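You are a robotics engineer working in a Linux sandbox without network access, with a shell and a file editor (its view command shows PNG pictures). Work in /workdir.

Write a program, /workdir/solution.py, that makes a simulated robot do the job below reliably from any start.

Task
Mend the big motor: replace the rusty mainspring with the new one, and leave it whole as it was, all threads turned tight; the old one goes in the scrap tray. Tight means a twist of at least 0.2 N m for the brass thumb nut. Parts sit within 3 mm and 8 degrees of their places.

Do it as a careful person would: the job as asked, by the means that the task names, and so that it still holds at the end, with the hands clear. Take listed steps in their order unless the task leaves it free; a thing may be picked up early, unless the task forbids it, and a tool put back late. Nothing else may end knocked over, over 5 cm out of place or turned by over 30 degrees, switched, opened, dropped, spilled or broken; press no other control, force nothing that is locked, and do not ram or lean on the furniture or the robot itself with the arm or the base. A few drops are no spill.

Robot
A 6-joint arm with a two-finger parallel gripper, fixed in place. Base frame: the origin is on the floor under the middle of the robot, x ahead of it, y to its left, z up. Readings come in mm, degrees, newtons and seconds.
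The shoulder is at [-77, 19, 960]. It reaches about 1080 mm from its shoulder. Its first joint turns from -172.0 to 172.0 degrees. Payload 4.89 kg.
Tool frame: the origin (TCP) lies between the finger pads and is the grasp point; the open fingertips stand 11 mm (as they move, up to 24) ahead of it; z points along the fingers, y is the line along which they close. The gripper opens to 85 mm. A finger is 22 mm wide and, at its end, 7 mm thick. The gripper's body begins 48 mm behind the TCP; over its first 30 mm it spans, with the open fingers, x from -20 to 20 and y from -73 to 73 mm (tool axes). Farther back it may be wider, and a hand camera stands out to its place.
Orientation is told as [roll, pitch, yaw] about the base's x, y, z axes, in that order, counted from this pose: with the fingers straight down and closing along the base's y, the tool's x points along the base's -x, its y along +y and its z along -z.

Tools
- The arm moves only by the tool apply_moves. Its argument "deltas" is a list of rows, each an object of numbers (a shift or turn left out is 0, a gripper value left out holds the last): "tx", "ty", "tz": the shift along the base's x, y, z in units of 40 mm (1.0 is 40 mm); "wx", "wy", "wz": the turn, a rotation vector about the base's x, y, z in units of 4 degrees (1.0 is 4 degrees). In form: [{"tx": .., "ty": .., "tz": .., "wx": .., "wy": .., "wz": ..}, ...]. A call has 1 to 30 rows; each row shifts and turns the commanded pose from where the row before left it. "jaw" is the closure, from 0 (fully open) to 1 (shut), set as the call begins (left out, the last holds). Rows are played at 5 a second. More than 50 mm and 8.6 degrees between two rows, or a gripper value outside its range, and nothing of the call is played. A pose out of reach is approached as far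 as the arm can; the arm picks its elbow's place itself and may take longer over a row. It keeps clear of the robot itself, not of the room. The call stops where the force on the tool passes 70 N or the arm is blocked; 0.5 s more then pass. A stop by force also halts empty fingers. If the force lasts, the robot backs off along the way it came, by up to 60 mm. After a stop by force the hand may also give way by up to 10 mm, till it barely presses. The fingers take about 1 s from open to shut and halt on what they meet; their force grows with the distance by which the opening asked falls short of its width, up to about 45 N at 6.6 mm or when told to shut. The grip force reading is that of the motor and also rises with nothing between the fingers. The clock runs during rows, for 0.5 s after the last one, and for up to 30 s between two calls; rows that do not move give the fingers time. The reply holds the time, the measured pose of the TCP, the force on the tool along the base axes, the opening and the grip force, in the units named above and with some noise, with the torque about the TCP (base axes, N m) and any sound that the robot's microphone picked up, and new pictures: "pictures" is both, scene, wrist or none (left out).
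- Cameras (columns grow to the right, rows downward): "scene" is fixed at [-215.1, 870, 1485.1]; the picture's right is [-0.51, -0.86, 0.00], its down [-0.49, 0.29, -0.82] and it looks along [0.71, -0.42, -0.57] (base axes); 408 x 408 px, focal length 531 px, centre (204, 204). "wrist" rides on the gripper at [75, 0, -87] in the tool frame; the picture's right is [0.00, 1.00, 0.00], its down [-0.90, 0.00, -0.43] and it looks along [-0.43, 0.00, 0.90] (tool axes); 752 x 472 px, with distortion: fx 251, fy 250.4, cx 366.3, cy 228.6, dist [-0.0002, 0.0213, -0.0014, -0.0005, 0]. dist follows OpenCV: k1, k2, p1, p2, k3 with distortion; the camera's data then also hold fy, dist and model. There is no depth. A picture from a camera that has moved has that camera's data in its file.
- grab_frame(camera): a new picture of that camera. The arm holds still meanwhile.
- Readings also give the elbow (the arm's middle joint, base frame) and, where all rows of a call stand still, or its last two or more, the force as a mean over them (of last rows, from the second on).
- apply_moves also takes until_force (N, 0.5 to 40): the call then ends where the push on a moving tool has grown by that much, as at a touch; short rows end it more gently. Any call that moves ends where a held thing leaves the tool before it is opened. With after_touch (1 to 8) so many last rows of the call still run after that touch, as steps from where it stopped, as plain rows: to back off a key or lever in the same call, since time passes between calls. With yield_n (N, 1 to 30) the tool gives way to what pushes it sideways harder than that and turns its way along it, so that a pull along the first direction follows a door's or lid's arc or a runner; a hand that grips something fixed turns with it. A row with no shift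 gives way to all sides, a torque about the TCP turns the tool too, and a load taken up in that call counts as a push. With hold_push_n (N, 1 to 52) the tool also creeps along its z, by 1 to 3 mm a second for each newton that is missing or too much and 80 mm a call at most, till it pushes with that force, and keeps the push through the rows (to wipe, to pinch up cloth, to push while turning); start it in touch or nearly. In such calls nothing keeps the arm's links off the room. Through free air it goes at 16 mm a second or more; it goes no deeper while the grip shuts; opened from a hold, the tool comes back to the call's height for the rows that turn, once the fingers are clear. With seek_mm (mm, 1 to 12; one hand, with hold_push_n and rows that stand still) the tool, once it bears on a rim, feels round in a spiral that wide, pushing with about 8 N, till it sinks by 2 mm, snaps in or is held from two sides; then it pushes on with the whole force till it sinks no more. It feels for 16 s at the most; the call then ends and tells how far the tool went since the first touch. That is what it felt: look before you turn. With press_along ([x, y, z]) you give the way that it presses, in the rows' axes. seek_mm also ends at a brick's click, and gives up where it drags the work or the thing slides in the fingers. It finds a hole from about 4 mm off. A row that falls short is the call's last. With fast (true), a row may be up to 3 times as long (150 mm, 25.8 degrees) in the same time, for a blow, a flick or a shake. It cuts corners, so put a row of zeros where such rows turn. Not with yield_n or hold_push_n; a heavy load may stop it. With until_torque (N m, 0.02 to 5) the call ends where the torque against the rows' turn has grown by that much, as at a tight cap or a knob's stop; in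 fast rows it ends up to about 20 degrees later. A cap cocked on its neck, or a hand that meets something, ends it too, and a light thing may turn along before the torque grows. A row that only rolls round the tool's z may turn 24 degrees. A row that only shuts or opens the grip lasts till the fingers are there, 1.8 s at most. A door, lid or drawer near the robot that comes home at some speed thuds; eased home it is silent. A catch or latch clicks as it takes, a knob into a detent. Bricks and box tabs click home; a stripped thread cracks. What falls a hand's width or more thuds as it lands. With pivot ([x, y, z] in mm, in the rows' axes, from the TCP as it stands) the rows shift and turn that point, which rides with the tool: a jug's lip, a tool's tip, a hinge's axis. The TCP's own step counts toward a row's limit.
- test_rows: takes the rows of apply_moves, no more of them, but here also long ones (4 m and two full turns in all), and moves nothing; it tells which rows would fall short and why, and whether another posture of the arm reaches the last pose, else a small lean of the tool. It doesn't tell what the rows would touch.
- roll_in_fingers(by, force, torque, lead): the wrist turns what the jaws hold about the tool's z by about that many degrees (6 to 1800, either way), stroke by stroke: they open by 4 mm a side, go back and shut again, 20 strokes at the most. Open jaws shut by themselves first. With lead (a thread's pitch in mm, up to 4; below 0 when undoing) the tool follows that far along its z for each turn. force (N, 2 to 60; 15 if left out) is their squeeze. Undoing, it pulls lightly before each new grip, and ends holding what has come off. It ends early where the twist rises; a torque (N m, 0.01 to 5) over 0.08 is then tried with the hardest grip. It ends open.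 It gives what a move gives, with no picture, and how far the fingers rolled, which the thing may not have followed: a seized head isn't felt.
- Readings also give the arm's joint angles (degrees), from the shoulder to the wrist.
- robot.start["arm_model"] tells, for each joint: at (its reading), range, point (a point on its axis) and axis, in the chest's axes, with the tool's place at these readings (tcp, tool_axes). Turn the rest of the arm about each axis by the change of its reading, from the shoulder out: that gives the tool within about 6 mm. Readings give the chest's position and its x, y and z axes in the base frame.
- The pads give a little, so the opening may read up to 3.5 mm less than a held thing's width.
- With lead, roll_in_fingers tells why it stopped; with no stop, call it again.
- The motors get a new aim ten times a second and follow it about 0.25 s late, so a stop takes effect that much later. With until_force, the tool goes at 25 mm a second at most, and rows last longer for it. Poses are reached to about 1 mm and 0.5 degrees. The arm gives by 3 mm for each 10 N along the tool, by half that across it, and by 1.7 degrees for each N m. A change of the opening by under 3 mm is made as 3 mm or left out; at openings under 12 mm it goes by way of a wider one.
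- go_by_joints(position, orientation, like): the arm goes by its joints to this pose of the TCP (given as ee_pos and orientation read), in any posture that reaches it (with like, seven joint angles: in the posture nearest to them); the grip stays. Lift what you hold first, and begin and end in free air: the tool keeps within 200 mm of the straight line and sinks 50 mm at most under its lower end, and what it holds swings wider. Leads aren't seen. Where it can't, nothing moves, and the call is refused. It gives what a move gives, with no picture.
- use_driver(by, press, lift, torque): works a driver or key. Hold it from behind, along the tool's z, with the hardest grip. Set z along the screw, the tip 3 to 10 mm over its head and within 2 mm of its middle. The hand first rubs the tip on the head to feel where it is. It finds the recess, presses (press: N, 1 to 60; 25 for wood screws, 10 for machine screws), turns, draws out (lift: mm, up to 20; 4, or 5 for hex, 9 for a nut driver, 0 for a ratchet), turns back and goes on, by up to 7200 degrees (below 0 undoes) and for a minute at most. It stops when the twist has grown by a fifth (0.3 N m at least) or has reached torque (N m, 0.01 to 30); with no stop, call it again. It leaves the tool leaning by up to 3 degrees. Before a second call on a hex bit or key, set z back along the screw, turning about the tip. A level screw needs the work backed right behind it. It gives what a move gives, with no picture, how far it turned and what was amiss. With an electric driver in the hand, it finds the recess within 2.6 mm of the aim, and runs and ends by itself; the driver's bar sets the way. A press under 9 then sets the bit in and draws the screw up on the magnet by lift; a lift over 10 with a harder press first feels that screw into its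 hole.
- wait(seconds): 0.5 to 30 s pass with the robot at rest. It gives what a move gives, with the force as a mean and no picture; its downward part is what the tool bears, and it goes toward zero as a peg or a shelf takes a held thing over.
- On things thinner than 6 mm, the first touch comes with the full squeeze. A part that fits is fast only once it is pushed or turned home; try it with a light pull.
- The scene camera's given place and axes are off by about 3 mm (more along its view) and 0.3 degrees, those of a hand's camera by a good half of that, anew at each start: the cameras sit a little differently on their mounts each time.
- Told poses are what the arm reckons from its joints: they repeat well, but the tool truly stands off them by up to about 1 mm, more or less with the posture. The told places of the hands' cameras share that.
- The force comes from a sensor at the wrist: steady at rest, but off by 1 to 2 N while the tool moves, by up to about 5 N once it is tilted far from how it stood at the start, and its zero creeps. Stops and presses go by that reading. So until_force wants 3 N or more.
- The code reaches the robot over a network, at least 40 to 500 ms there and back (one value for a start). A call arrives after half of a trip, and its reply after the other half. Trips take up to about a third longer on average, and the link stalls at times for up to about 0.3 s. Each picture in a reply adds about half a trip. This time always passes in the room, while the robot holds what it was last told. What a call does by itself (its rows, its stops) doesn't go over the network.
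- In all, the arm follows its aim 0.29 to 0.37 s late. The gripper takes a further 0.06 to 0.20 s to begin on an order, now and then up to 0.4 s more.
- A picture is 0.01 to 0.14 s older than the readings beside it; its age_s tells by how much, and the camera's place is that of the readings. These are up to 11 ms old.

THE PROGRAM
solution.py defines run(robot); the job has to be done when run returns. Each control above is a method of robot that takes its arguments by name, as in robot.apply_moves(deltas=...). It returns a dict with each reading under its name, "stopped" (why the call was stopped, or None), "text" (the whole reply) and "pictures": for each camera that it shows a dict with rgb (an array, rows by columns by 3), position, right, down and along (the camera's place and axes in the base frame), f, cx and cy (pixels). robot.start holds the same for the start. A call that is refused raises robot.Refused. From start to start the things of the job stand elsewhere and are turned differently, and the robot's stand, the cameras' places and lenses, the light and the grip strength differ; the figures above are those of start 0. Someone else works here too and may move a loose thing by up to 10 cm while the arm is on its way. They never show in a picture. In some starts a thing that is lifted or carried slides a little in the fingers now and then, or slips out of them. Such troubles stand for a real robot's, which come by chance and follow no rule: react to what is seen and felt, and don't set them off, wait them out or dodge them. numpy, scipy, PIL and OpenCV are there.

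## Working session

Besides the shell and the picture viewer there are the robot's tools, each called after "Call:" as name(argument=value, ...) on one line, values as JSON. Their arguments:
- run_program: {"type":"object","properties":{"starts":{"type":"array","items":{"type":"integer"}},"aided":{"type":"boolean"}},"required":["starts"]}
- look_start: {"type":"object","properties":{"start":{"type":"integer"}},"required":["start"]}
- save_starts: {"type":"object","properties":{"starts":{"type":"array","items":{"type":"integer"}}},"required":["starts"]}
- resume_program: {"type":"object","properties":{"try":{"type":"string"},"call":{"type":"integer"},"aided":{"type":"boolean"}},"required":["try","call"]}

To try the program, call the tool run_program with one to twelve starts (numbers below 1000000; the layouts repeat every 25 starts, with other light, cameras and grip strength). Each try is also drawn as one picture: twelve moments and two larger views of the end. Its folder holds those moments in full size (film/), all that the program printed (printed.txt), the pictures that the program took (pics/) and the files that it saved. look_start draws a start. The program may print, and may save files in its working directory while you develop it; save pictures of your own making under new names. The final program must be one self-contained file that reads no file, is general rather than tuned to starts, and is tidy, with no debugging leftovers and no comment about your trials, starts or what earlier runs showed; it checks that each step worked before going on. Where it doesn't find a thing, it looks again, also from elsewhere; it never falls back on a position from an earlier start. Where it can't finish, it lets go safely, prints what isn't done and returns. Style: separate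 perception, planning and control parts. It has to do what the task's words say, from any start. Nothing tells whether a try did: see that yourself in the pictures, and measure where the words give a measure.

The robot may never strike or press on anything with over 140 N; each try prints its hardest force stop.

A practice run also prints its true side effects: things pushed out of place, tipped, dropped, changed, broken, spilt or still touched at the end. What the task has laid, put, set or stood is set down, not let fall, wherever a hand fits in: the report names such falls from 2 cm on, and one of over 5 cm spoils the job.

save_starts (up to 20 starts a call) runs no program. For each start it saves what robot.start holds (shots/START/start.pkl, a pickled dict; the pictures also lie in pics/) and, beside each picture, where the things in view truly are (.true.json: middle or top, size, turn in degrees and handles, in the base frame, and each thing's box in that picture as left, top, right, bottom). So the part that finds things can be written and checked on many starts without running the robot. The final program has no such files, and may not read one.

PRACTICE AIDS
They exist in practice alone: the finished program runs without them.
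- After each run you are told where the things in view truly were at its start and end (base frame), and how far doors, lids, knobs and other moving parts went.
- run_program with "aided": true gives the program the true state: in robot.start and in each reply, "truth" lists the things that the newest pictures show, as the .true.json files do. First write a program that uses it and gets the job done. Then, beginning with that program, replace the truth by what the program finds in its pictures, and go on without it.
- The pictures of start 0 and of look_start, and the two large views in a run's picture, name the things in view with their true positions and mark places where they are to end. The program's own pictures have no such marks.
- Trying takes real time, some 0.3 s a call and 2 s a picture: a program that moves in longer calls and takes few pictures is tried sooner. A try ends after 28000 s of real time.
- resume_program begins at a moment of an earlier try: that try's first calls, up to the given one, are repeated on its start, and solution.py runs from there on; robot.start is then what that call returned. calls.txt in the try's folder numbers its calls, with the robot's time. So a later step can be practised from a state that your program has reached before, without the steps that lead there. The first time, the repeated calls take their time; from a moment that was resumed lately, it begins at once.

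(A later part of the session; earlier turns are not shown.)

```bash
cd /workdir && cat src/a_parts.py src/b_see.py
```

```text
"""Mend the big clockwork motor: strip it, swap the mainspring, and build it up again.

Lengths are in mm and angles in degrees. The file has five parts: the things of the job, perception,
planning, control, and the job itself. The motor's own frame lies on the bench under its middle, with
its first axis along the top plate, pointing away from the winding knob.
"""
from dataclasses import dataclass, replace

import cv2
import numpy as np
from scipy import ndimage
from scipy.optimize import least_squares
from scipy.signal import fftconvolve
from scipy.spatial.transform import Rotation

UP = np.array([0.0, 0.0, 1.0])


class Trouble(Exception):
    """A step did not work out."""


class Dropped(Trouble):
    """The fingers lost what they held."""


def heading(yaw):
    return np.array([np.cos(np.radians(yaw)), np.sin(np.radians(yaw)), 0.0])


def bearing(vector):
    return float(np.degrees(np.arctan2(vector[1], vector[0])))


def wrap(angle, period=360.0):
    return (angle + period / 2) % period - period / 2


def flat(vector):
    return float(np.hypot(vector[0], vector[1]))


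def at_height(point, z):
    return np.array([point[0], point[1], z], float)


def turn(axis, angle):
    return Rotation.from_euler(axis, angle, degrees=True).as_matrix()


@dataclass(frozen=True, eq=False)
class Place:
    """Where an upright thing stands: the middle of its foot, and its turn about the vertical."""
    foot: np.ndarray
    yaw: float = 0.0

    def point(self, along=0.0, across=0.0, up=0.0):
        return self.foot + along * heading(self.yaw) + across * heading(self.yaw + 90) + up * UP


# ======================================================================================================
# The things of the job
# ======================================================================================================

@dataclass(frozen=True, eq=False)
class Edge:
    """A level edge of a thing: its height over the foot, and points on it with their outward normals."""
    height: float
    points: np.ndarray
    normals: np.ndarray
    weight: float = 1.0
    blur: float = 0.0
    near_side: bool = False


def circles(height, radius, centres=((0.0, 0.0),), **details):
    angles = np.linspace(0, 2 * np.pi, int(24 * radius) + 24, endpoint=False)
    ring = np.column_stack([np.cos(angles), np.sin(angles)])
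    points = np.concatenate([np.asarray(centre) + radius * ring for centre in centres])
    return Edge(height, points, np.tile(ring, (len(centres), 1)), **details)


def sides(height, axis, distance, stretch, **details):
    """Two straight edges that face along an axis at that distance, each stretch mirrored about the axis."""
    steps = np.arange(*stretch, 0.25)
    points = np.array([(side * distance, end * step) for side in (-1, 1) for end in (-1, 1) for step in steps])
    normals = np.sign(points) * (1, 0)
    order = [axis, 1 - axis]
    return Edge(height, points[:, order], normals[:, order], **details)


@dataclass(frozen=True, eq=False)
class Part:
    """A part that comes off the motor. Heights are counted from its own foot unless they say otherwise."""
    name: str
    edges: tuple
    clear_score: float   # how well its edges fit at the least when it is in plain view
    colour: str
    radius: float        # of the room that it takes on the bench
    height: float
    width: float         # between the fingers
    tips: float          # height of the fingertips in the grasp
    along: float         # its place in the motor's frame ...
    seat: float          # ... the height of its foot there, over the bench ...
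    entries: tuple       # ... the heights at which its foot meets the tip of a post ...
    drive: float = 0.0   # ... and how far it must be screwed or pressed down from where it comes to rest


ARBOR, PIN, STUD = -24.0, 12.5, 63.5
MOTOR_SIZE = (170.0, 104.0)
PLATE_SIZE, PLATE_TOP = (152.0, 50.8), 58.0
PLATE_HOLES = np.array([[(i - 5.5) * 12.7, (j - 1.5) * 12.7] for i in range(12) for j in range(4)])
TRAY_SIZE, TRAY_FLOOR, TRAY_HEIGHT = (115.0, 100.0), 4.0, 24.0

HOLE = (circles(0.0, 2.05),)
BASE = (sides(9.0, 0, 84.7, (36, 48)), sides(9.0, 1, 51.7, (0, 80)))
PLATE_KEY = (circles(11.8, 3.2, [(ARBOR, 0)]), circles(11.8, 2.8, [(PIN, 0)]))

KNOB = Part("winding knob", (circles(17.4, 14.0), circles(0.0, 14.4, weight=0.5, blur=0.5, near_side=True)),
            0.55, "black", radius=15.0, height=19.2, width=30.0, tips=3.0,
            along=ARBOR, seat=62.0, entries=(76.0,), drive=3.0)
NUTS = tuple(Part(name, (circles(12.9, 11.9, blur=0.5), circles(12.9, 3.2)),
                  0.48, "brass", radius=12.5, height=12.9, width=24.8, tips=2.0,
                  along=along, seat=58.0, entries=(67.0,), drive=6.0)
             for name, along in (("first thumb nut", -STUD), ("second thumb nut", STUD)))
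PLATE = Part("top plate", (circles(11.8, 2.05, PLATE_HOLES), sides(12.0, 0, 76.0, (0, 23), weight=0.25),
                           sides(12.0, 1, 25.4, (0, 74), weight=0.25)),
             0.5, "green", radius=80.0, height=12.0, width=50.7, tips=1.5,
             along=0.0, seat=46.0, entries=(66.0, 57.0))
RATCHET = Part("ratchet wheel", (circles(18.9, 8.0), circles(19.7, 3.5)),
               0.48, "steel", radius=14.0, height=19.7, width=16.0, tips=8.0,
               along=ARBOR, seat=33.7, entries=(76.0,))
WHEEL = Part("train wheel", (circles(36.9, 7.0, weight=0.5), circles(37.7, 2.95), circles(23.5, 20.4, blur=0.7)),
             0.45, "brass", radius=21.5, height=37.7, width=13.9, tips=24.5,
             along=PIN, seat=15.7, entries=(62.0,))
OLD_SPRING = Part("rusty mainspring", (circles(18.0, 25.6), circles(18.0, 5.2), circles(18.0, 3.1)),
                  0.55, "rust", radius=30.0, height=18.2, width=52.0, tips=5.0,
                  along=ARBOR, seat=15.7, entries=(76.0,))
NEW_SPRING = replace(OLD_SPRING, name="new mainspring", clear_score=0.62, colour="blue",
                     edges=(circles(18.1, 24.4), circles(17.5, 6.1), circles(18.1, 3.5)))

# ======================================================================================================
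# Perception
# ======================================================================================================

FINGER_ROW = 262    # above this row the hand camera's picture is free of the fingers


class View:
    """A picture with its camera. The mount is the camera's true shift and turn from its told place."""

    def __init__(self, picture, mount=(0, 0, 0, 0, 0, 0)):
        self.rgb = picture["rgb"]
        self.told_origin = np.asarray(picture["position"], float)
        self.told_axes = np.column_stack([picture["right"], picture["down"], picture["along"]])
        self.focal = np.array([picture["f"], picture.get("fy", picture["f"])])
        self.centre = np.array([picture["cx"], picture["cy"]])
        self.distortion = np.asarray(picture.get("dist", np.zeros(5)), float)
        self.remount(mount)

    def remount(self, mount):
        self.origin = self.told_origin + self.told_axes @ mount[:3]
        self.axes = self.told_axes @ Rotation.from_rotvec(mount[3:6], degrees=True).as_matrix()

    def project(self, points):
        local = (np.asarray(points, float) - self.origin) @ self.axes
        depth = np.maximum(local[..., 2], 1.0)
        x, y = local[..., 0] / depth, local[..., 1] / depth
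        k1, k2, p1, p2, k3 = self.distortion
        r2 = np.minimum(x * x + y * y, 9.0)
        gain = 1 + r2 * (k1 + r2 * (k2 + r2 * k3))
        bent = np.stack([x * gain + 2 * p1 * x * y + p2 * (r2 + 2 * x * x),
                         y * gain + 2 * p2 * x * y + p1 * (r2 + 2 * y * y)], -1)
        return bent * self.focal + self.centre

    def pixel_size(self, point):
        return float((point - self.origin) @ self.axes[:, 2] / self.focal[0])

    def plan_view(self, grid, last_row=None):
        """The picture laid onto a level grid, and the cells that it shows above the given row."""
        pixels = self.project(grid.points()).astype(np.float32)
        rows, columns = self.rgb.shape[:2]
        shown = ((pixels >= 1) & (pixels <= (columns - 2, (last_row or rows) - 2))).all(-1)
        image = cv2.remap(self.rgb, pixels[..., 0], pixels[..., 1], cv2.INTER_CUBIC,
                          borderMode=cv2.BORDER_REPLICATE)
        return image.astype(np.float32), shown


@dataclass(frozen=True, eq=False)
class Grid:
    """Square cells on a level plane; half counts the cells from the middle to each side."""
    middle: np.ndarray
    half: int
    cell: float

    def point(self, column, row):
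        column, row = np.broadcast_arrays(column, row)
        return self.middle + self.cell * np.stack([column - self.half, row - self.half, 0 * row], -1)

    def points(self):
        cells = np.arange(2 * self.half + 1)
        return self.point(cells[None, :], cells[:, None])

    def cells(self, points):
        return (np.asarray(points)[..., :2] - self.middle[:2]) / self.cell + self.half


# ---- Edges -------------------------------------------------------------------------------------------

def edge_directions(image, sigma):
    """Each cell's edge normal as a complex number of twice its angle, near unit size on a clear edge."""
    smooth = cv2.GaussianBlur(np.sqrt(image + 4), (0, 0), sigma)
    slope = (cv2.Sobel(smooth, cv2.CV_32F, 1, 0) + 1j * cv2.Sobel(smooth, cv2.CV_32F, 0, 1)) * (sigma / 8)
    doubled = (slope * slope).sum(-1)
    size = np.abs(doubled)
    return doubled / ((size + 0.03) ** 0.75 * (size + 1.0) ** 0.25)


def edge_template(edge, yaw, to_camera, grid):
    rotation = turn("z", yaw)[:2, :2]
    points, normals = edge.points @ rotation.T, edge.normals @ rotation.T
    if edge.near_side:
        facing = normals @ to_camera[:2] >= 0.3 * flat(to_camera)
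        points, normals = points[facing], normals[facing]
    template = np.zeros((2 * grid.half + 1, 2 * grid.half + 1), np.complex64)
    values = (normals[:, 0] - 1j * normals[:, 1]) ** 2 / len(points)
    corner, share = np.divmod(points / grid.cell + grid.half, 1.0)
    for step in ((0, 0), (0, 1), (1, 0), (1, 1)):
        columns, rows = (corner + step).astype(int).T
        np.add.at(template, (rows, columns), values * np.where(step, share, 1 - share).prod(1))
    return template[::-1, ::-1]


def edge_scorer(view, edges, grid, last_row=None):
    """A function of the yaw that tells how well the edges fit (0 to 1) with the foot in each cell."""
    layers = []
    for edge in edges:
        layer = Grid(grid.middle + edge.height * UP, int(np.hypot(*edge.points.T).max() / grid.cell) + 4, grid.cell)
        image, shown = view.plan_view(replace(layer, half=layer.half + grid.half), last_row)
        sigma = np.hypot(0.7 * max(view.pixel_size(layer.middle), grid.cell), edge.blur) / grid.cell
        layers.append((edge, layer, edge_directions(image, sigma) * shown))

    def scores(yaw):
        fits = [fftconvolve(directions, edge_template(edge, yaw, view.origin - layer.middle, layer), "valid").real
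                for edge, layer, directions in layers]
        return np.average(fits, axis=0, weights=[edge.weight for edge in edges])

    return scores


def vertex(before, at, after):
    """Where the parabola through three evenly spaced values peaks, from the middle one."""
    bend = before - 2 * at + after
    return float(np.clip(0.5 * (before - after) / bend, -1, 1)) if bend < 0 else 0.0


def summit(scores, grid):
    row, column = np.unravel_index(np.argmax(scores), scores.shape)
    if not (0 < row < 2 * grid.half and 0 < column < 2 * grid.half):
        return grid.point(column, row), 0.0
    point = grid.point(column + vertex(*scores[row, column - 1:column + 2]),
                       row + vertex(*scores[row - 1:row + 2, column]))
    return point, float(scores[row, column])


def match(view, edges, place, search, cell=0.25, swing=0.0, last_row=None):
    """The place near the given one at which the edges fit best, and how well they do."""
    grid = Grid(place.foot, int(search / cell) + 1, cell)
    scorer = edge_scorer(view, edges, grid, last_row)
    step = 1.2 * cell
    yaws = place.yaw + step * np.arange(-np.ceil(swing / step), np.ceil(swing / step) + 1)
    fits = [summit(scorer(yaw), grid) for yaw in yaws]
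    scores = [score for _, score in fits]
    best = int(np.argmax(scores))
    if not 0 < best < len(yaws) - 1:
        return Place(fits[best][0], yaws[best]), scores[best]
    yaw = yaws[best] + step * vertex(*scores[best - 1:best + 2])
    foot, score = summit(scorer(yaw), grid)
    return Place(foot, yaw), score


# ---- Colours -----------------------------------------------------------------------------------------

def tint(image, sigma=0.8):
    """Red and blue against green, and the brightness, all as logarithms."""
    red, green, blue = np.moveaxis(np.log(np.maximum(cv2.GaussianBlur(image, (0, 0), sigma), 0) + 6), -1, 0)
    return np.stack([red - green, blue - green, green], -1)


def tint_around(view, point, inner, outer):
    """The middling tint in a level ring around a point."""
    grid = Grid(point, 24, outer / 24)
    distance = np.linalg.norm(grid.points() - point, axis=-1)
    return np.median(tint(view.plan_view(grid)[0])[(distance >= inner) & (distance <= outer)], axis=0)


def disc(diameter):
    return cv2.getStructuringElement(cv2.MORPH_ELLIPSE, (int(diameter) | 1,) * 2)


def patches(view, colour, grid, size, last_row=None, tolerance=1.0):
    """Green or red patches that are about as large as the given box, the best fitting first."""
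    image, shown = view.plan_view(grid, last_row)
    red, blue, _ = np.moveaxis(tint(image), -1, 0)
    mask = (red < -0.1) & (blue < 0.03) if colour == "green" else (red > 0.45) & (blue > -0.3)
    mask = cv2.morphologyEx((mask & shown).astype(np.uint8), cv2.MORPH_OPEN, disc(3))
    mask = cv2.morphologyEx(mask, cv2.MORPH_CLOSE, disc(12 / grid.cell))
    found = []
    for outline in cv2.findContours(mask, cv2.RETR_EXTERNAL, cv2.CHAIN_APPROX_SIMPLE)[0]:
        middle, box, angle = cv2.minAreaRect(outline)
        misfit = np.abs(np.log((np.sort(box)[::-1] + 1) * grid.cell / size)).sum()
        if misfit < tolerance:
            found.append((misfit, Place(grid.point(*middle), angle + (90 if box[1] > box[0] else 0))))
    return [place for _, place in sorted(found, key=lambda item: item[0])]


def has_colour(view, part, place):
    """Whether the top of a part in that place would show the right colour."""
    red, blue, light = tint_around(view, place.point(up=part.height), 4, min(part.width / 2 - 1, 22))
    if part.colour == "black":
        return light < np.log(np.median(view.rgb[:FINGER_ROW, :, 1]) + 6) - 0.25 and blue > -0.25
    if part.colour == "steel":
        return red - blue < 0.4
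    if part.colour == "blue":
        return blue > red
    if part.colour == "rust":
        return red > blue + 0.15
    return True


# ---- The bench ---------------------------------------------------------------------------------------

def bare_bench(view, grid):
    """The cells in which the picture shows nothing but the bench, and the cells that it shows at all.

    A wooden floor may have nearly the bench's colour, so any sharp change of colour counts as not bare.
    """
    image, shown = view.plan_view(grid, FINGER_ROW)
    tints = tint(cv2.morphologyEx(image, cv2.MORPH_CLOSE, disc(10 / grid.cell)), 3.0 / grid.cell)
    near = shown & (np.linalg.norm(grid.points()[..., :2] - view.origin[:2], axis=-1) < 260)
    bright = near & (tints[..., 2] >= np.median(tints[near][:, 2]))
    red, blue, light = np.moveaxis(tints - np.median(tints[bright], axis=0), -1, 0)
    like = (red / 0.2) ** 2 + (blue / 0.3) ** 2 + (np.minimum(light, 0) / 0.7) ** 2 < 1
    change = np.hypot(*np.gradient(red - blue, grid.cell))
    lines, count = ndimage.label(change > 0.016, np.ones((3, 3)))
    sharp = np.r_[False, ndimage.maximum(change, lines, np.arange(1, count + 1)) > 0.03]
    return like & ~sharp[lines] & shown, shown


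def bench_edges(bare, seen, grid):
    """The long straight borders of the bare cells, each as its outward normal and its offset along that."""
    border = bare & ndimage.binary_dilation(seen & ~bare)
    lines = cv2.HoughLines(border.astype(np.uint8), 2, np.radians(0.5), int(330 / grid.cell))
    edges = []
    for distance, angle in [] if lines is None else lines[:, 0]:
        normal = np.array([np.cos(angle), np.sin(angle)])
        away = (distance - grid.half * normal.sum()) * grid.cell
        normal *= np.sign(away)
        if abs(away) > 90 and all(normal @ other < 0.9 for other, _ in edges):
            edges.append((normal, normal @ grid.middle[:2] + abs(away)))
    return edges


def sight_tray(view, around, tolerance=1.0):
    """The scrap tray's place, if the picture shows a red patch of its size."""
    for patch in patches(view, "red", Grid(around + TRAY_HEIGHT * UP, 330, 1.5), TRAY_SIZE, FINGER_ROW, tolerance):
        return Place(at_height(patch.foot, around[2]), patch.yaw)
    return None


# ---- Loose parts -------------------------------------------------------------------------------------

def sight_part(view, part, guess, search, between_fingers=False):
    """The part's place, if it is seen upright within the given distance of the guess."""
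    if part is PLATE:
        guess, _ = match(view, part.edges, guess, search, cell=0.6, swing=5.0)
        place, score = match(view, part.edges, guess, 1.5, cell=0.25, swing=0.9)
    else:
        place, score = match(view, part.edges, guess, search)
    if between_fingers:
        return place if score > 0.6 * part.clear_score else None
    return place if score > part.clear_score and has_colour(view, part, place) else None


def plate_way_round(view, place):
    """The top plate's place, turned end for end if its holes for the arbor and the pin say so."""
    ends = [place, Place(place.foot, place.yaw + 180)]
    return max(ends, key=lambda end: match(view, PLATE_KEY, end, 0.8)[1])


def likely_places(view, part, grid):
    """Where in a wide view the part may stand, the likeliest place first."""
    if part is PLATE:
        found = patches(view, "green", replace(grid, middle=grid.middle + part.height * UP), PLATE_SIZE)
        return [Place(patch.foot - part.height * UP, patch.yaw) for patch in found]
    scores = edge_scorer(view, part.edges, grid, FINGER_ROW)(0.0)
    peaks = (scores == ndimage.maximum_filter(scores, int(20 / grid.cell))) & (scores > 0.45 * part.clear_score)
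    found = [Place(grid.point(column, row)) for row, column in np.argwhere(peaks)[np.argsort(-scores[peaks])]]
    return [place for place in found if has_colour(view, part, place)]


# ---- The motor and the camera's mount ----------------------------------------------------------------

def sight_motor(view, guess):
    """The whole motor's place from one view above it, if its top plate is seen near the guess."""
    top = Place(guess.point(up=PLATE_TOP), guess.yaw)
    for patch in patches(view, "green", Grid(top.foot, 160, 1.0), PLATE_SIZE) + [top]:
        start = Place(patch.foot - PLATE.height * UP, patch.yaw)
        plate, score = match(view, PLATE.edges, start, 22.0, cell=0.7, swing=10.0)
        if score > 0.25:
            ends = [Place(plate.foot - PLATE.seat * UP, plate.yaw + half_turn) for half_turn in (0, 180)]
            knobs = [match(view, KNOB.edges, Place(end.point(ARBOR, 0, KNOB.seat)), 4.0)[1] for end in ends]
            return ends[int(np.argmax(knobs))]
    return None


def sight_base(view, guess):
    """The place of the motor's base from a view straight above it, whatever parts are on it."""
    for search, swing in ((5.0, 2.0), (110.0, 30.0)):
        rough, _ = match(view, BASE, guess, search, cell=0.6 + search / 100, swing=swing)
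        place, score = match(view, BASE, rough, 1.5, cell=0.25, swing=0.9)
        if score > 0.35:
            return place
    return None


def fit_mount(views, motor):
    """The hand camera's mount and the motor's place that best explain the top plate's holes.

    Upright views cannot tell the camera's height on the hand from the bench's, so it is left as told.
    """
    holes = [hole for hole in PLATE_HOLES
             if np.hypot(abs(hole[0]) - STUD, hole[1]) > 15 and np.hypot(hole[0] - ARBOR, hole[1]) > 18]
    along_hand = UP @ views[0].told_axes

    def hole_points(state):
        place = Place(state[6:9], state[9])
        return np.array([place.point(*hole, PLATE_TOP - 0.2) for hole in holes])

    def misses(state, seen):
        points = hole_points(state)
        for view in views:
            view.remount(state)
        return np.concatenate([view.project(points[found]) - pixels for view, (found, pixels) in zip(views, seen)])

    def costs(state, seen, scale):
        miss = misses(state, seen)
        tempered = miss / (1 + (miss ** 2).sum(1, keepdims=True) / scale ** 2) ** 0.4
        return np.r_[tempered.ravel(), state[:3] / 5, state[3:6] / 0.2, 10 * state[:3] @ along_hand]

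    state = np.r_[np.zeros(6), motor.foot, motor.yaw]
    for search in (5.0, 2.0, 1.2):
        seen = []
        for view in views:
            view.remount(state)
            fits = [match(view, HOLE, Place(point), search, cell=0.2) for point in hole_points(state)]
            found = [i for i, (_, score) in enumerate(fits) if score > 0.3]
            seen.append((found, view.project(np.reshape([fits[i][0].foot for i in found], (-1, 3)))))
        state = least_squares(costs, state, args=(seen, 0.4 * search)).x
    if np.sum(np.hypot(*misses(state, seen).T) < 0.7) < 10 * len(views):
        raise Trouble("the top plate's holes were not seen clearly")
    return state[:6], Place(state[6:9], state[9])
```

```bash
cd /workdir && cat src/c_plan.py src/d_arm.py
```

```text
# ======================================================================================================
# Planning
# ======================================================================================================

FIRST_AXIS = np.array([60.0, 0.0, 960.0])
SIDE_OFFSET, WRIST_LINK, HAND_LENGTH, ARM_LENGTH = 134.0, 100.0, 242.0, 806.0
WRIST_RANGE = 162.0
CAMERA_AHEAD = 75.0
FINGER_PLAY = 18.0       # how much wider than a part the fingers open for it
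TRAVEL_HEIGHT = 122.0    # of the tool over the bench, with empty fingers
CARRY_HEIGHT = 88.0      # of a held part's foot, to clear the motor's posts


@dataclass(frozen=True, eq=False)
class Pose:
    """A pose of the tool. It looks along its yaw, and a lean tips the fingers that way."""
    position: np.ndarray
    yaw: float
    lean: float = 0.0

    @property
    def axes(self):
        return turn("z", self.yaw) @ turn("y", -self.lean) @ np.diag([-1.0, 1.0, -1.0])

    def shifted(self, shift):
        return replace(self, position=self.position + shift)

    def at(self, z):
        return replace(self, position=at_height(self.position, z))


def fingertips(opening):
    """How far the fingertips stand ahead of the tool's origin at this opening."""
    return 57.15 * np.sqrt(1 - (opening / 114.3 - 0.096) ** 2) - 33.6


def arm_plane(wrist):
    """The first joint's angle for this place of the wrist, and the wrist's distance in the arm's plane."""
    away = wrist - FIRST_AXIS
    distance = np.sqrt(max(flat(away) ** 2 - SIDE_OFFSET ** 2, 1.0))
    return bearing(away) - np.degrees(np.arctan2(SIDE_OFFSET, distance)), distance


def wrist_turn(pose):
    """The angle that the last joint needs for this pose."""
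    return wrap(arm_plane(pose.position)[0] - pose.yaw)


def reachable(pose):
    along = pose.axes[:, 2]
    wrist = pose.position - HAND_LENGTH * along
    first, distance = arm_plane(wrist)
    slope = np.arctan2(along @ heading(first), -along[2])
    stretch = np.hypot(distance - WRIST_LINK * np.cos(slope), wrist[2] - FIRST_AXIS[2] - WRIST_LINK * np.sin(slope))
    return 300 < stretch < ARM_LENGTH and abs(wrist_turn(pose)) < WRIST_RANGE


def outward(point):
    return bearing(point - FIRST_AXIS)


def within_reach(pose):
    """The pose, drawn toward the robot as far as the arm needs."""
    for _ in range(60):
        if reachable(pose):
            break
        pose = pose.shifted(-10 * heading(outward(pose.position)))
    return pose


def overlook(point, height):
    """A pose from which the camera sees the bench around the point, clear of the fingers."""
    yaw = outward(point)
    return within_reach(Pose(point + height * UP + (CAMERA_AHEAD - 0.25 * (height + 87)) * heading(yaw), yaw))


@dataclass(frozen=True, eq=False)
class Hold:
    """A part in the fingers: its foot in the tool's axes, and the tool's turn and lean against it."""
    part: Part
    foot: np.ndarray
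    twist: float
    lean: float

    def seen_at(self, place, position, axes):
        """The hold, corrected by a sighting of the part while the tool stood as given."""
        return replace(self, foot=(place.foot - position) @ axes, twist=bearing(axes[:, 1]) - 90 - place.yaw)

    def pose_for(self, place):
        """The tool's pose that brings the part to that place."""
        pose = Pose(place.foot, place.yaw + self.twist, self.lean)
        return pose.shifted(-pose.axes @ self.foot)

    def place_at(self, position, axes):
        return Place(position + axes @ self.foot, bearing(axes[:, 1]) - 90 - self.twist)


def grasp_pose(part, place, yaw, lean=0.0):
    """The pose that takes the part with the lower corners of the fingertips at their proper height."""
    pose = Pose(place.point(up=part.tips + 11 * np.sin(np.radians(lean))), yaw, lean)
    pads = place.point(up=part.tips + 8)
    if lean:
        ahead = fingertips(part.width) - (pads[2] - pose.position[2]) / np.cos(np.radians(lean))
        return replace(pose, position=pads - ahead * pose.axes[:, 2])
    return pose.shifted(fingertips(part.width) * UP)


def planned_hold(part, place, grasp):
    return Hold(part, (place.foot - grasp.position) @ grasp.axes, grasp.yaw - place.yaw, grasp.lean)


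def working_yaw(motor):
    """The hand's turn for work on the motor: the fingers close across it."""
    ends = (motor.yaw + 180, motor.yaw)
    return next(yaw for yaw in ends if abs(wrist_turn(Pose(motor.foot, yaw))) < 135)


class Bench:
    """A map of the bare bench around the motor."""

    def __init__(self, middle):
        self.grid = Grid(middle, 300, 2.0)
        self.cell_points = self.grid.points()[..., :2]
        self.bare = np.zeros(self.cell_points.shape[:2], bool)
        self.seen = self.bare.copy()
        self.edges = []

    def update(self, view):
        bare, shown = bare_bench(view, self.grid)
        shown &= np.linalg.norm(self.cell_points - view.origin[:2], axis=-1) < 1.3 * (view.origin - self.grid.middle)[2]
        self.bare = np.where(shown, bare, self.bare)
        self.seen |= shown
        self.edges += bench_edges(self.bare, self.seen, self.grid)

    def edge_distance(self, points):
        """How far points lie inside the bench's nearest edge."""
        distances = [offset - points[..., :2] @ normal for normal, offset in self.edges]
        return np.min(distances + [np.full(points.shape[:-1], 1000.0)], axis=0)

    def covered(self, place, size):
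        """The cells under a thing: size is its length and width, or the radius of a round one."""
        local = (self.cell_points - place.foot[:2]) @ turn("z", place.yaw)[:2, :2]
        if np.ndim(size):
            return (np.abs(local) <= np.divide(size, 2)).all(-1)
        return np.linalg.norm(local, axis=-1) <= size

    def mark(self, place, size, bare):
        self.bare[self.covered(place, size)] = bare

    def clearance(self, things):
        """A function that tells the free room around points, given (place, size) of the things known."""
        free = self.bare & (self.edge_distance(self.cell_points) > 0)
        for place, size in things:
            free &= ~self.covered(place, size)
        room = ndimage.distance_transform_edt(free) * self.grid.cell
        return lambda points: ndimage.map_coordinates(room, self.grid.cells(points).T[::-1], order=1)


def footprint(part):
    return PLATE_SIZE if part is PLATE else part.radius


def choose_spot(hold, motor, room, edge_distance):
    """A free place on the bench for a held part: near the motor, away from the edge, well within reach."""
    part = hold.part
    along, across = (axis.ravel() for axis in np.meshgrid(np.arange(-340, 341, 10.0), np.arange(-200, 201, 10.0)))
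    spots = motor.point(along[:, None], across[:, None])
    spine, half_width = ((-52, -26, 0, 26, 52), part.width / 2) if part is PLATE else ((0,), part.radius)
    gap = np.min([room(spots + offset * heading(motor.yaw)) for offset in spine], axis=0) - half_width
    finger = (part.width + FINGER_PLAY + 8) / 2 * heading(motor.yaw + 90)
    finger_gap = np.minimum(room(spots + finger), room(spots - finger))
    costs = (np.hypot(along - part.along, across) + 12 * np.maximum(30 - gap, 0)
             + 1.2 * np.maximum(110 - edge_distance(spots), 0))
    for index in np.argsort(costs):
        spot = Place(spots[index], motor.yaw)
        high = hold.pose_for(spot).shifted(100 * UP + 10 * heading(outward(spot.foot)))
        if gap[index] > 8 and finger_gap[index] > 10 and reachable(high) and reachable(replace(high, lean=0.0)):
            return spot
    raise Trouble(f"there is no free room on the bench for the {part.name}")


def choose_grasp(part, place, motor, room):
    """The grasp with room for the fingers that is nearest to the one wanted on the motor."""
    wanted = working_yaw(motor) + (place.yaw - motor.yaw if part is PLATE else 0.0)
    yaws = wanted + (np.array([0, 180]) if part is PLATE else np.arange(0, 360, 15))
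    side = (part.width + FINGER_PLAY) / 2
    best, least = None, np.inf
    for lean in (0, 8, 14, 20, 26, 32, 38):
        for yaw in yaws:
            pose = grasp_pose(part, place, yaw, lean)
            if not (reachable(pose) and reachable(pose.at(motor.foot[2] + TRAVEL_HEIGHT))):
                continue
            hand = Place(place.foot, yaw)
            fingers = [hand.point(x, sign * (side + y)) for x in (-9, 9) for y in (4, 12) for sign in (-1, 1)]
            bulk = [hand.point(0, sign * (side + 30)) for sign in (-1, 1)]
            bulk += [pose.position - CAMERA_AHEAD * heading(yaw)] if lean else []
            crowding = np.maximum(5 - room(fingers), 0).sum() + sum(over_posts(point, motor) for point in bulk) * 10
            cost = 10 * crowding + (60 + 2 * lean if lean else 0) + abs(wrap(yaw - wanted)) / 6
            if cost < least:
                best, least = pose, cost
    if best is None:
        raise Trouble(f"the {part.name} is out of reach")
    return best


def over_posts(point, motor):
    along, across = (point - motor.foot)[:2] @ turn("z", motor.yaw)[:2, :2]
    return abs(along) < PLATE_SIZE[0] / 2 + 15 and abs(across) < PLATE_SIZE[1] / 2 + 12


def choose_scrap_spot(hold, tray):
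    """How to hold the spring and where to stand it in the tray, with room for the fingers to open."""
    for lean in (0, 6, 12, 18):
        tipped = replace(hold, lean=hold.lean + lean)
        middle = tray.point(up=TRAY_FLOOR + hold.part.radius * np.sin(np.radians(lean)))
        for inset in (0, 8):
            for skew in (0, 20, -20, 40, -40):
                spots = [Place(middle - inset * heading(outward(middle)), tray.yaw + side + skew - hold.twist)
                         for side in (90, -90)]
                for spot in sorted(spots, key=lambda spot: abs(wrist_turn(tipped.pose_for(spot)))):
                    if reachable(tipped.pose_for(spot)) and reachable(tipped.pose_for(spot).shifted(85 * UP)):
                        return tipped, spot
    raise Trouble("the scrap tray is out of reach")


def search_pattern(part):
    """Small shifts (along, across, turn) to try where a part does not go onto its post at once."""
    rings = [(radius * np.cos(angle), radius * np.sin(angle), 0.0) for radius, count in ((0.7, 6), (1.4, 8))
             for angle in np.arange(count) * 2 * np.pi / count]
    turns = [(0.0, 0.0, 0.5), (0.0, 0.0, -0.5)] if part is PLATE else []
    return [(0.0, 0.0, 0.0)] * 2 + turns + rings


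# ======================================================================================================
# Control
# ======================================================================================================

def row(shift=(0, 0, 0), rotation=(0, 0, 0)):
    values = np.r_[np.divide(shift, 40.0), np.divide(rotation, 4.0)]
    return dict(zip(("tx", "ty", "tz", "wx", "wy", "wz"), map(float, values)))


class Arm:
    """The robot's controls in terms of poses, with its last readings."""

    def __init__(self, robot):
        self.robot = robot
        self.reply = robot.start
        self.mount = np.zeros(6)
        self.hold = None
        picture = robot.start["pictures"]["wrist"]
        self.camera_offset = (picture["position"] - self.position) @ View(picture).told_axes

    @property
    def position(self):
        return np.array(self.reply["ee_pos"], float)

    @property
    def axes(self):
        return turn("xyz", self.reply["orientation"]) @ np.diag([-1.0, 1.0, -1.0])

    @property
    def pose(self):
        axes = self.axes
        return Pose(self.position, bearing(axes[:, 1]) - 90, float(np.degrees(np.arcsin(-axes[2, 0]))))

    @property
    def opening(self):
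        return self.reply["gripper_width"]

    @property
    def force(self):
        return np.array(self.reply.get("mean force", self.reply["force"]), float)

    @property
    def held_place(self):
        return self.hold.place_at(self.position, self.axes)

    def has_lost_hold(self):
        return self.opening < self.hold.part.width - 5

    def play(self, rows, **options):
        for first in range(0, len(rows), 30):
            self.reply = self.robot.apply_moves(deltas=rows[first:first + 30], **options)
            if self.reply["stopped"]:
                break
        if self.hold and self.has_lost_hold():
            raise Dropped(f"the {self.hold.part.name} slipped out of the fingers")
        return self.reply["stopped"]

    def rows_to(self, goal, speed):
        """Rows that ease from the present pose to the goal, turning the wrist the way that it is free."""
        start, axes = self.pose, self.axes
        joints = self.reply["joint angles"]
        sweep = joints[6] - wrist_turn(goal) + wrap(arm_plane(goal.position)[0] - joints[0])
        swing = sweep + wrap(goal.yaw - start.yaw - sweep)
        way, tip = goal.position - start.position, goal.lean - start.lean
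        count = int(max(np.linalg.norm(way) / speed, (np.hypot(swing, tip) + 2) / 7.5) + 1)
        pace = np.minimum(1.0, np.minimum(np.arange(1, count + 3), np.arange(count + 2, 0, -1)) / 2.0)
        pace = pace / pace.sum() if count > 1 else np.ones(1)
        rows = []
        for share, done in zip(pace, np.cumsum(pace)):
            then = Pose(goal.position, start.yaw + done * swing, start.lean + done * tip).axes
            rows.append(row(share * way, Rotation.from_matrix(then @ axes.T).as_rotvec(degrees=True)))
            axes = then
        return rows

    def move(self, goal, speed=35.0, opening=None):
        """Go through free air, at so many mm a row."""
        options = {} if opening is None else {"jaw": float(np.clip(1 - opening / 85.0, 0, 1))}
        for _ in range(3):
            stopped = self.play(self.rows_to(goal, speed) + [row()], **options)
            if np.linalg.norm(goal.position - self.position) < 3:
                return
            if stopped:
                break
        raise Trouble("the arm did not get where it was sent")

    def travel(self, goal, height, opening=None):
        """Go up to at least this height, over to the goal, and down or up to it."""
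        speed = 25.0 if self.hold else 35.0
        if self.position[2] < height - 2:
            self.move(within_reach(self.pose.at(height)), speed)
        if goal.position[2] < height - 2:
            self.move(within_reach(goal.at(height)), speed, opening)
        self.move(goal, speed, opening)

    def settle(self, goal, tolerance=0.25):
        """Correct the pose until the readings agree with the goal."""
        for _ in range(5):
            twist = Rotation.from_matrix(goal.axes @ self.axes.T).magnitude()
            if flat(goal.position - self.position) < tolerance and twist < tolerance / 70:
                return
            self.move(goal)

    def feel(self, shift, force, step=2.0):
        """Move until a touch of this force; tells whether there was one."""
        count = int(np.clip(np.linalg.norm(shift) / step + 1, 1, 30))
        return bool(self.play([row(np.divide(shift, count))] * count, until_force=force))

    def grip(self, opening):
        self.play([row()] * 3, jaw=float(np.clip(1 - opening / 85.0, 0, 1)))

    def unload(self, zero):
        """Rise until the tool no longer presses."""
        for _ in range(4):
            self.play([row()] * 2)
            push = self.force[2] - zero
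            if push < 2:
                return
            self.play([row(0.3 * push / 4 * UP)] * 4)

    def twist(self, by=0.0):
        """Turn about the vertical; gives the moment against a clockwise turn."""
        self.play([row(rotation=(0, 0, by / 2))] * 2)
        return self.reply["moment"][2]

    def roll(self, by, **options):
        self.reply = self.robot.roll_in_fingers(by=by, **options)
        return self.reply["stopped"] or ""

    def look(self):
        """A picture from the hand, placed by the tool's own reading so that the two agree."""
        self.play([row()], pictures="wrist")
        picture = self.reply["pictures"]["wrist"]
        position = self.position + View(picture).told_axes @ self.camera_offset
        return View({**picture, "position": position}, self.mount)

    def look_from_scene(self):
        return View(self.robot.grab_frame(camera="scene")["pictures"]["scene"])
```

```bash
cd /workdir && cat src/e_job.py
```

```text
# ======================================================================================================
# The job
# ======================================================================================================

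BENCH_GUESS = 760.0      # a usual bench height, only to aim the first look
TOUCH, SNAP_PUSH = 4.0, 34.0
THREAD_PITCH = 1.0
TIGHT_AIM, TIGHT_ENOUGH = 0.34, 0.26
ATTEMPTS = 8


class Job:
    def __init__(self, robot):
        self.arm = Arm(robot)
        self.motor = self.bench = self.tray = None
        self.base_error = None      # how the base's outline is seen to lie against the motor's true place
        self.places = {}            # where the parts that are off the motor were last known to be

    @property
    def level(self):
        return self.motor.foot[2]

    def seat(self, part, rise=0.0):
        return Place(self.motor.point(part.along, 0, part.seat + rise), self.motor.yaw)

    def go_to(self, pose, opening=None):
        """Go to a pose by a way that clears the motor, with whatever is held."""
        hold, height = self.arm.hold, self.level + TRAVEL_HEIGHT
        if hold:
            height = hold.pose_for(Place(self.motor.point(up=CARRY_HEIGHT))).position[2]
        self.arm.travel(pose, height, opening)

    def look_from(self, pose):
        self.go_to(pose, None if self.arm.hold else 85)
        return self.arm.look()

    # ---- Getting to know the place -------------------------------------------------------------------

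    def motor_guesses(self):
        """Green patches in the scene camera's picture, then in views all around from the hand."""
        arm = self.arm
        grid = Grid(at_height(FIRST_AXIS, BENCH_GUESS + PLATE_TOP), 420, 2.5)
        first = arm.reply["joint angles"][0]
        for yaw in [None] + sorted(np.arange(-135, 136, 45.0), key=lambda yaw: abs(yaw - first)):
            if yaw is None:
                found = patches(arm.look_from_scene(), "green", grid, PLATE_SIZE)
            else:
                for step in np.linspace(outward(arm.position), yaw, 5)[1:]:
                    arm.move(Pose(at_height(FIRST_AXIS + 700 * heading(step), BENCH_GUESS + 360), step))
                found = patches(arm.look(), "green", grid, PLATE_SIZE)
            for patch in [patch for patch in found if 350 < flat(patch.foot - FIRST_AXIS) < 920][:3]:
                yield Place(at_height(patch.foot, BENCH_GUESS), patch.yaw)

    def find_motor(self):
        arm = self.arm
        for guess in self.motor_guesses():
            arm.move(overlook(guess.foot, 280), opening=85)
            arm.move(overlook(guess.foot, 170))
            view = arm.look()
            motor = sight_motor(view, guess)
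            if motor:
                return view, motor
            arm.move(overlook(guess.foot, 280))
        raise Trouble("the motor was not found")

    def calibrate(self, first_view, motor):
        """Fix the camera's mount and the motor's place by views from all sides and one touch."""
        arm, views = self.arm, [first_view]
        front = arm_plane(motor.foot)[0]
        for along, yaw in ((0, front - 90), (-50, front), (50, front), (0, front + 90), (0, front + 150)):
            arm.move(within_reach(Pose(motor.point(along, 0, TRAVEL_HEIGHT - 5) + 12 * heading(yaw), yaw)))
            views.append(arm.look())
        arm.mount, self.motor = fit_mount(views, motor)
        rise = self.feel_top(PLATE, margin=12.0)
        if rise is None or abs(rise) > 8:
            raise Trouble("the top plate was not felt where it was seen")
        arm.mount[:3] += rise * UP @ first_view.told_axes
        self.motor = Place(self.motor.point(up=rise), self.motor.yaw)
        base = self.look_at_base()
        self.base_error = (base.foot - self.motor.foot, base.yaw - self.motor.yaw)
        self.bench = Bench(self.motor.foot)

    def look_at_base(self):
        yaw = working_yaw(self.motor)
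        for height in (140, 175, 240):
            pose = within_reach(Pose(self.motor.point(up=height) + 40 * heading(yaw), yaw))
            base = sight_base(self.look_from(pose), self.motor)
            if base:
                return base
        raise Trouble("the motor's base was not seen")

    def track_motor(self):
        """The motor stands loose on the bench, so its place is taken anew before each part."""
        for _ in range(3):
            base, before = self.look_at_base(), self.motor
            self.motor = Place(base.foot - self.base_error[0], base.yaw - self.base_error[1])
            if flat(self.motor.foot - before.foot) < 8:
                return

    def lookouts(self):
        """Points from above which the whole bench within reach is seen."""
        return [self.motor.point(along) + out * heading(outward(self.motor.foot))
                for out in (0, -120, 140) for along in (0, 220, -220)]

    def survey(self, point, height=260):
        view = self.look_from(overlook(at_height(point, self.level), height))
        self.bench.update(view)
        self.tray = sight_tray(view, self.motor.foot, 0.2) or self.tray
        return view

    def room(self, without=None):
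        """The free room on the bench, as if the given part were not there."""
        things = [(self.motor, np.add(MOTOR_SIZE, 12))] + ([(self.tray, TRAY_SIZE)] if self.tray else [])
        things += [(place, footprint(part)) for part, place in self.places.items() if part is not without]
        return self.bench.clearance(things)

    def look_at(self, part, guess):
        """Look at a part from above; gives its place, or None if it does not stand there."""
        pose = Pose(at_height(guess.foot, self.level + TRAVEL_HEIGHT), working_yaw(self.motor))
        view = self.look_from(pose if reachable(pose) else within_reach(replace(pose, yaw=outward(guess.foot))))
        place = sight_part(view, part, guess, 14.0)
        return plate_way_round(view, place) if place and part is PLATE else place

    def guesses(self, part):
        """Where a part may stand: where it last was, around there, and then all over the bench."""
        last = self.places.get(part)
        if last:
            yield last
        taken = [place.foot for other, place in self.places.items() if other is not part]
        for point in ([last.foot] if last else []) + self.lookouts():
            found = likely_places(self.survey(point, 170), part, Grid(at_height(point, self.level), 280, 0.8))
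            for guess in [guess for guess in found if all(flat(guess.foot - foot) > 12 for foot in taken)][:3]:
                taken.append(guess.foot)
                yield guess

    def find(self, part):
        for guess in self.guesses(part):
            place = self.look_at(part, guess)
            if place:
                self.places[part] = place
                return place
        raise Trouble(f"the {part.name} was not found")

    def find_tray(self):
        points = ([self.tray.foot] if self.tray else []) + self.lookouts()
        for point in points:
            tray = sight_tray(self.look_from(overlook(point, 200)), at_height(point, self.level))
            tray = tray and sight_tray(self.look_from(overlook(tray.foot, 150)), tray.foot, 0.15)
            if tray:
                self.tray = tray
                return tray
        raise Trouble("the scrap tray was not found")

    def feel_top(self, part, margin=5.0):
        """Touch a part on the motor, beside its post; gives how high it is over its seat, if it is there."""
        arm, opening = self.arm, 9.0
        top = self.seat(part).point(33.0 if part is PLATE else 0.0, 0, part.height + fingertips(opening))
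        above = Pose(at_height(top, self.level + TRAVEL_HEIGHT), working_yaw(self.motor))
        self.go_to(above, opening)
        arm.grip(opening)
        touched = arm.feel(top + margin * UP - arm.position, TOUCH, 4.0) or arm.feel(-2 * margin * UP, TOUCH, 1.0)
        rise = arm.position[2] - top[2]
        arm.move(above)
        return rise if touched else None

    # ---- Taking and leaving parts --------------------------------------------------------------------

    def reach_down(self, part, pose):
        """Bring the open fingers straight down to a pose at a part."""
        arm = self.arm
        if arm.feel(pose.position - arm.position, 2 * TOUCH, 5.0):
            raise Trouble(f"the fingers met something on the way to the {part.name}")
        arm.settle(pose, 0.45)

    def close_on(self, part, hold):
        arm = self.arm
        arm.grip(0)
        if abs(arm.opening - part.width) > 3:
            arm.grip(part.width + FINGER_PLAY)
            raise Trouble(f"the fingers did not close on the {part.name}")
        arm.hold = hold

    def measure_hold(self):
        """See where the held part sits; gives how far that is from where it was thought to be."""
        arm = self.arm
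        view, thought = arm.look(), arm.held_place
        seen = sight_part(view, arm.hold.part, thought, 6.0, between_fingers=True)
        if seen is None:
            return np.inf
        arm.hold = arm.hold.seen_at(seen, arm.position, arm.axes)
        return flat(seen.foot - thought.foot)

    def pick_up(self, part):
        """Take a part from the bench, watching it on the way down in case someone moves it."""
        arm = self.arm
        place = self.find(part)
        self.bench.mark(place, np.add(footprint(part), 18), bare=True)
        grasp = choose_grasp(part, place, self.motor, self.room(without=part))
        if part is not PLATE:
            place = Place(place.foot, self.motor.yaw + grasp.yaw - working_yaw(self.motor))
        self.go_to(grasp.at(self.level + TRAVEL_HEIGHT), part.width + FINGER_PLAY)
        for height in (part.height - part.tips + 8, 0.0):
            self.reach_down(part, grasp.shifted(height * UP))
            seen = sight_part(arm.look(), part, place, 6.0, between_fingers=True)
            if seen is None or flat(seen.foot - place.foot) > 4:
                raise Trouble(f"the {part.name} is no longer where it was")
            grasp, place = grasp_pose(part, seen, grasp.yaw + seen.yaw - place.yaw, grasp.lean), seen
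        self.close_on(part, planned_hold(part, place, grasp))
        self.measure_hold()
        del self.places[part]
        arm.move(arm.pose.shifted(12 * UP), 6.0)

    def lower_onto(self, place):
        """Carry the held part over a place and lower it; gives how high over it the part came to rest."""
        arm = self.arm
        self.go_to(arm.hold.pose_for(place).shifted(45 * UP))
        touched = arm.feel(-37 * UP, TOUCH, 4.0) or arm.feel(-18 * UP, TOUCH, 1.0)
        return arm.held_place.foot[2] - place.foot[2] if touched else -np.inf

    def let_go(self, play=FINGER_PLAY):
        arm, part = self.arm, self.arm.hold.part
        arm.hold = None
        arm.grip(part.width + play)
        arm.move(arm.pose.shifted(25 * UP), 8.0)

    def park(self):
        """Stand the held part on a free spot of the bench."""
        arm, part = self.arm, self.arm.hold.part
        for leeway in (6.0, 6.0, 12.0, 20.0):
            spot = choose_spot(arm.hold, self.motor, self.room(), self.bench.edge_distance)
            if -6 < self.lower_onto(spot) < leeway:
                self.places[part] = Place(at_height(arm.held_place.foot, self.level), spot.yaw)
                return self.let_go()
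            self.bench.mark(spot, 15.0, bare=False)
        raise Trouble(f"the {part.name} could not be set down")

    def recover(self):
        """After a trouble: put down what is still held, and come away."""
        arm = self.arm
        if arm.hold and not arm.has_lost_hold():
            try:
                return self.park()
            except Dropped as trouble:
                print(f"{trouble}")
        if arm.hold:
            part, lost_at = arm.hold.part, arm.held_place
            arm.hold = None
            if flat(lost_at.foot - self.seat(part).foot) > 6:
                self.places[part] = Place(at_height(lost_at.foot, self.level), lost_at.yaw)
        if self.motor and arm.position[2] < self.level + TRAVEL_HEIGHT:
            arm.move(within_reach(arm.pose.at(self.level + TRAVEL_HEIGHT)), 15.0)

    def persist(self, step, part):
        for attempts_left in reversed(range(ATTEMPTS)):
            try:
                return step(part)
            except Trouble as trouble:
                if not attempts_left:
                    raise
                print(f"{trouble}; trying again")
                self.recover()

    # ---- Stripping the motor -------------------------------------------------------------------------

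    def unscrew(self, nut, grasp):
        arm = self.arm
        for _ in range(8):
            if "come off" in arm.roll(-1080, lead=-THREAD_PITCH, force=30, torque=0.6):
                return
            arm.move(grasp.at(min(arm.position[2], grasp.position[2] + nut.drive)))
        raise Trouble(f"the {nut.name} does not come off")

    def lift_off(self, part):
        """Take a part off the motor, straight up along its post; tells whether it was on there."""
        arm = self.arm
        self.track_motor()
        rise = self.feel_top(part)
        if rise is None or rise < -2.5:
            self.places[part] = Place(at_height(self.seat(part).foot, self.level), self.motor.yaw)
            return False
        place = self.seat(part, max(rise - 0.5, 0.0))
        grasp = grasp_pose(part, place, working_yaw(self.motor))
        self.go_to(grasp.at(self.level + TRAVEL_HEIGHT), part.width + FINGER_PLAY)
        self.reach_down(part, grasp)
        if part in NUTS:
            self.unscrew(part, grasp)
            arm.hold = planned_hold(part, place, grasp)
        else:
            self.close_on(part, planned_hold(part, place, grasp))
        if arm.feel((self.level + CARRY_HEIGHT - arm.held_place.foot[2]) * UP, 30.0 if part is KNOB else 12.0, 3.0):
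            arm.hold = None
            arm.grip(part.width + FINGER_PLAY)
            raise Trouble(f"the {part.name} sticks")
        return True

    def take_off(self, part):
        if part not in self.places and self.lift_off(part):
            self.park()
        self.find(part)

    def scrap(self, part):
        arm = self.arm
        self.find_tray()
        if part in self.places or not self.lift_off(part):
            self.pick_up(part)
        arm.hold, spot = choose_scrap_spot(arm.hold, self.tray)
        if not -2.5 < self.lower_onto(spot) < 10:
            raise Trouble("the scrap tray's floor was not felt")
        self.places[part] = Place(at_height(arm.held_place.foot, self.level + TRAY_FLOOR), spot.yaw)
        self.let_go(play=9.0)
        if flat(self.find(part).foot - self.find_tray().foot) > 32:
            raise Trouble(f"the {part.name} is not in the scrap tray")

    # ---- Building it up again ------------------------------------------------------------------------

    def thread_onto_post(self, part):
        """Lower the held part onto its post until it comes to rest, feeling about if it lands on the tip."""
        arm, seat = self.arm, self.seat(part)
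        stops = [self.level + entry + 3 for entry in part.entries]
        for along, across, twist in search_pattern(part):
            for start, end in zip(stops, stops[1:] + [seat.foot[2] - 6]):
                arm.settle(arm.hold.pose_for(Place(at_height(seat.point(along, across), start), seat.yaw + twist)))
                if arm.feel((end - arm.held_place.foot[2]) * UP, TOUCH + 1, 2.0):
                    break
            rise = arm.held_place.foot[2] - seat.foot[2]
            if rise < -3:
                break
            if rise < part.drive + 1.5:
                return
            stops = [seat.foot[2] + rise + 2.5]
            arm.move(arm.pose.shifted(2.5 * UP))
        raise Trouble(f"the {part.name} does not go onto its post")

    def screw_down(self, nut):
        arm = self.arm
        arm.hold = None
        grasp = grasp_pose(nut, self.seat(nut), working_yaw(self.motor))
        for _ in range(6):
            met_seat = "twist" in arm.roll(1080, lead=THREAD_PITCH, force=30, torque=0.3)
            arm.move(grasp if met_seat else grasp.at(max(arm.position[2], grasp.position[2])))
            if met_seat and self.tighten(nut, grasp):
                return
        raise Trouble(f"the {nut.name} does not get tight")

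    def tighten(self, nut, grasp):
        """Turn the nut on in small steps with the hardest grip; tells whether the wrist felt it tight."""
        arm = self.arm
        arm.settle(grasp)
        zero = np.mean([arm.twist() for _ in range(3)])
        arm.grip(0)
        twists = [0.0]
        while len(twists) < 30 and np.sum(np.array(twists) > TIGHT_AIM) < 2:
            twists.append(arm.twist(-2.0) - zero)
        arm.twist(0.6)
        arm.grip(nut.width + FINGER_PLAY)
        return np.sort(twists)[-2] > TIGHT_ENOUGH

    def press_home(self):
        arm = self.arm
        arm.play([row()] * 2)
        zero = arm.force[2]
        arm.feel(-16 * UP, SNAP_PUSH, 1.0)
        arm.unload(zero)

    def put_on(self, part):
        arm = self.arm
        if part not in self.places:
            self.take_off(part)
        self.track_motor()
        self.pick_up(part)
        if arm.hold.lean or not reachable(arm.hold.pose_for(self.seat(part))):
            self.park()
            self.pick_up(part)
        self.go_to(arm.hold.pose_for(self.seat(part, CARRY_HEIGHT - part.seat)))
        if self.measure_hold() > 1.0:
            raise Trouble(f"the {part.name} has slid in the fingers")
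        self.thread_onto_post(part)
        if part in NUTS:
            self.screw_down(part)
        else:
            if part is KNOB:
                self.press_home()
            self.let_go()
        rise = self.feel_top(part)
        if rise is None or abs(rise) > 1.5:
            raise Trouble(f"the {part.name} is not down in its place")

    # ---- The whole of it -----------------------------------------------------------------------------

    def prepare(self, spare):
        self.calibrate(*self.find_motor())
        for point in self.lookouts()[2::-1]:
            self.survey(point)
        self.find(spare)

    def steps(self):
        stack = (KNOB, *NUTS, PLATE, RATCHET, WHEEL)
        return ([("find the motor and the new mainspring", self.prepare, NEW_SPRING)]
                + [(f"take off the {part.name}", self.take_off, part) for part in stack]
                + [("put the rusty mainspring in the scrap tray", self.scrap, OLD_SPRING)]
                + [(f"put on the {part.name}", self.put_on, part) for part in (NEW_SPRING, *stack[::-1])])

    def withdraw(self):
        self.recover()
        if self.motor:
            self.go_to(overlook(self.motor.foot, 260), opening=85)


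def run(robot):
    job = Job(robot)
    steps = job.steps()
    try:
        while steps:
            job.persist(*steps[0][1:])
            steps.pop(0)
        print("The motor is mended.")
    except (Trouble, robot.Refused) as trouble:
        print(f"Stopped: {trouble}. Not done: " + "; ".join(name for name, _, _ in steps) + ".")
    try:
        job.withdraw()
    except (Trouble, robot.Refused) as trouble:
        print(f"The hand could not be drawn clear: {trouble}.")
```

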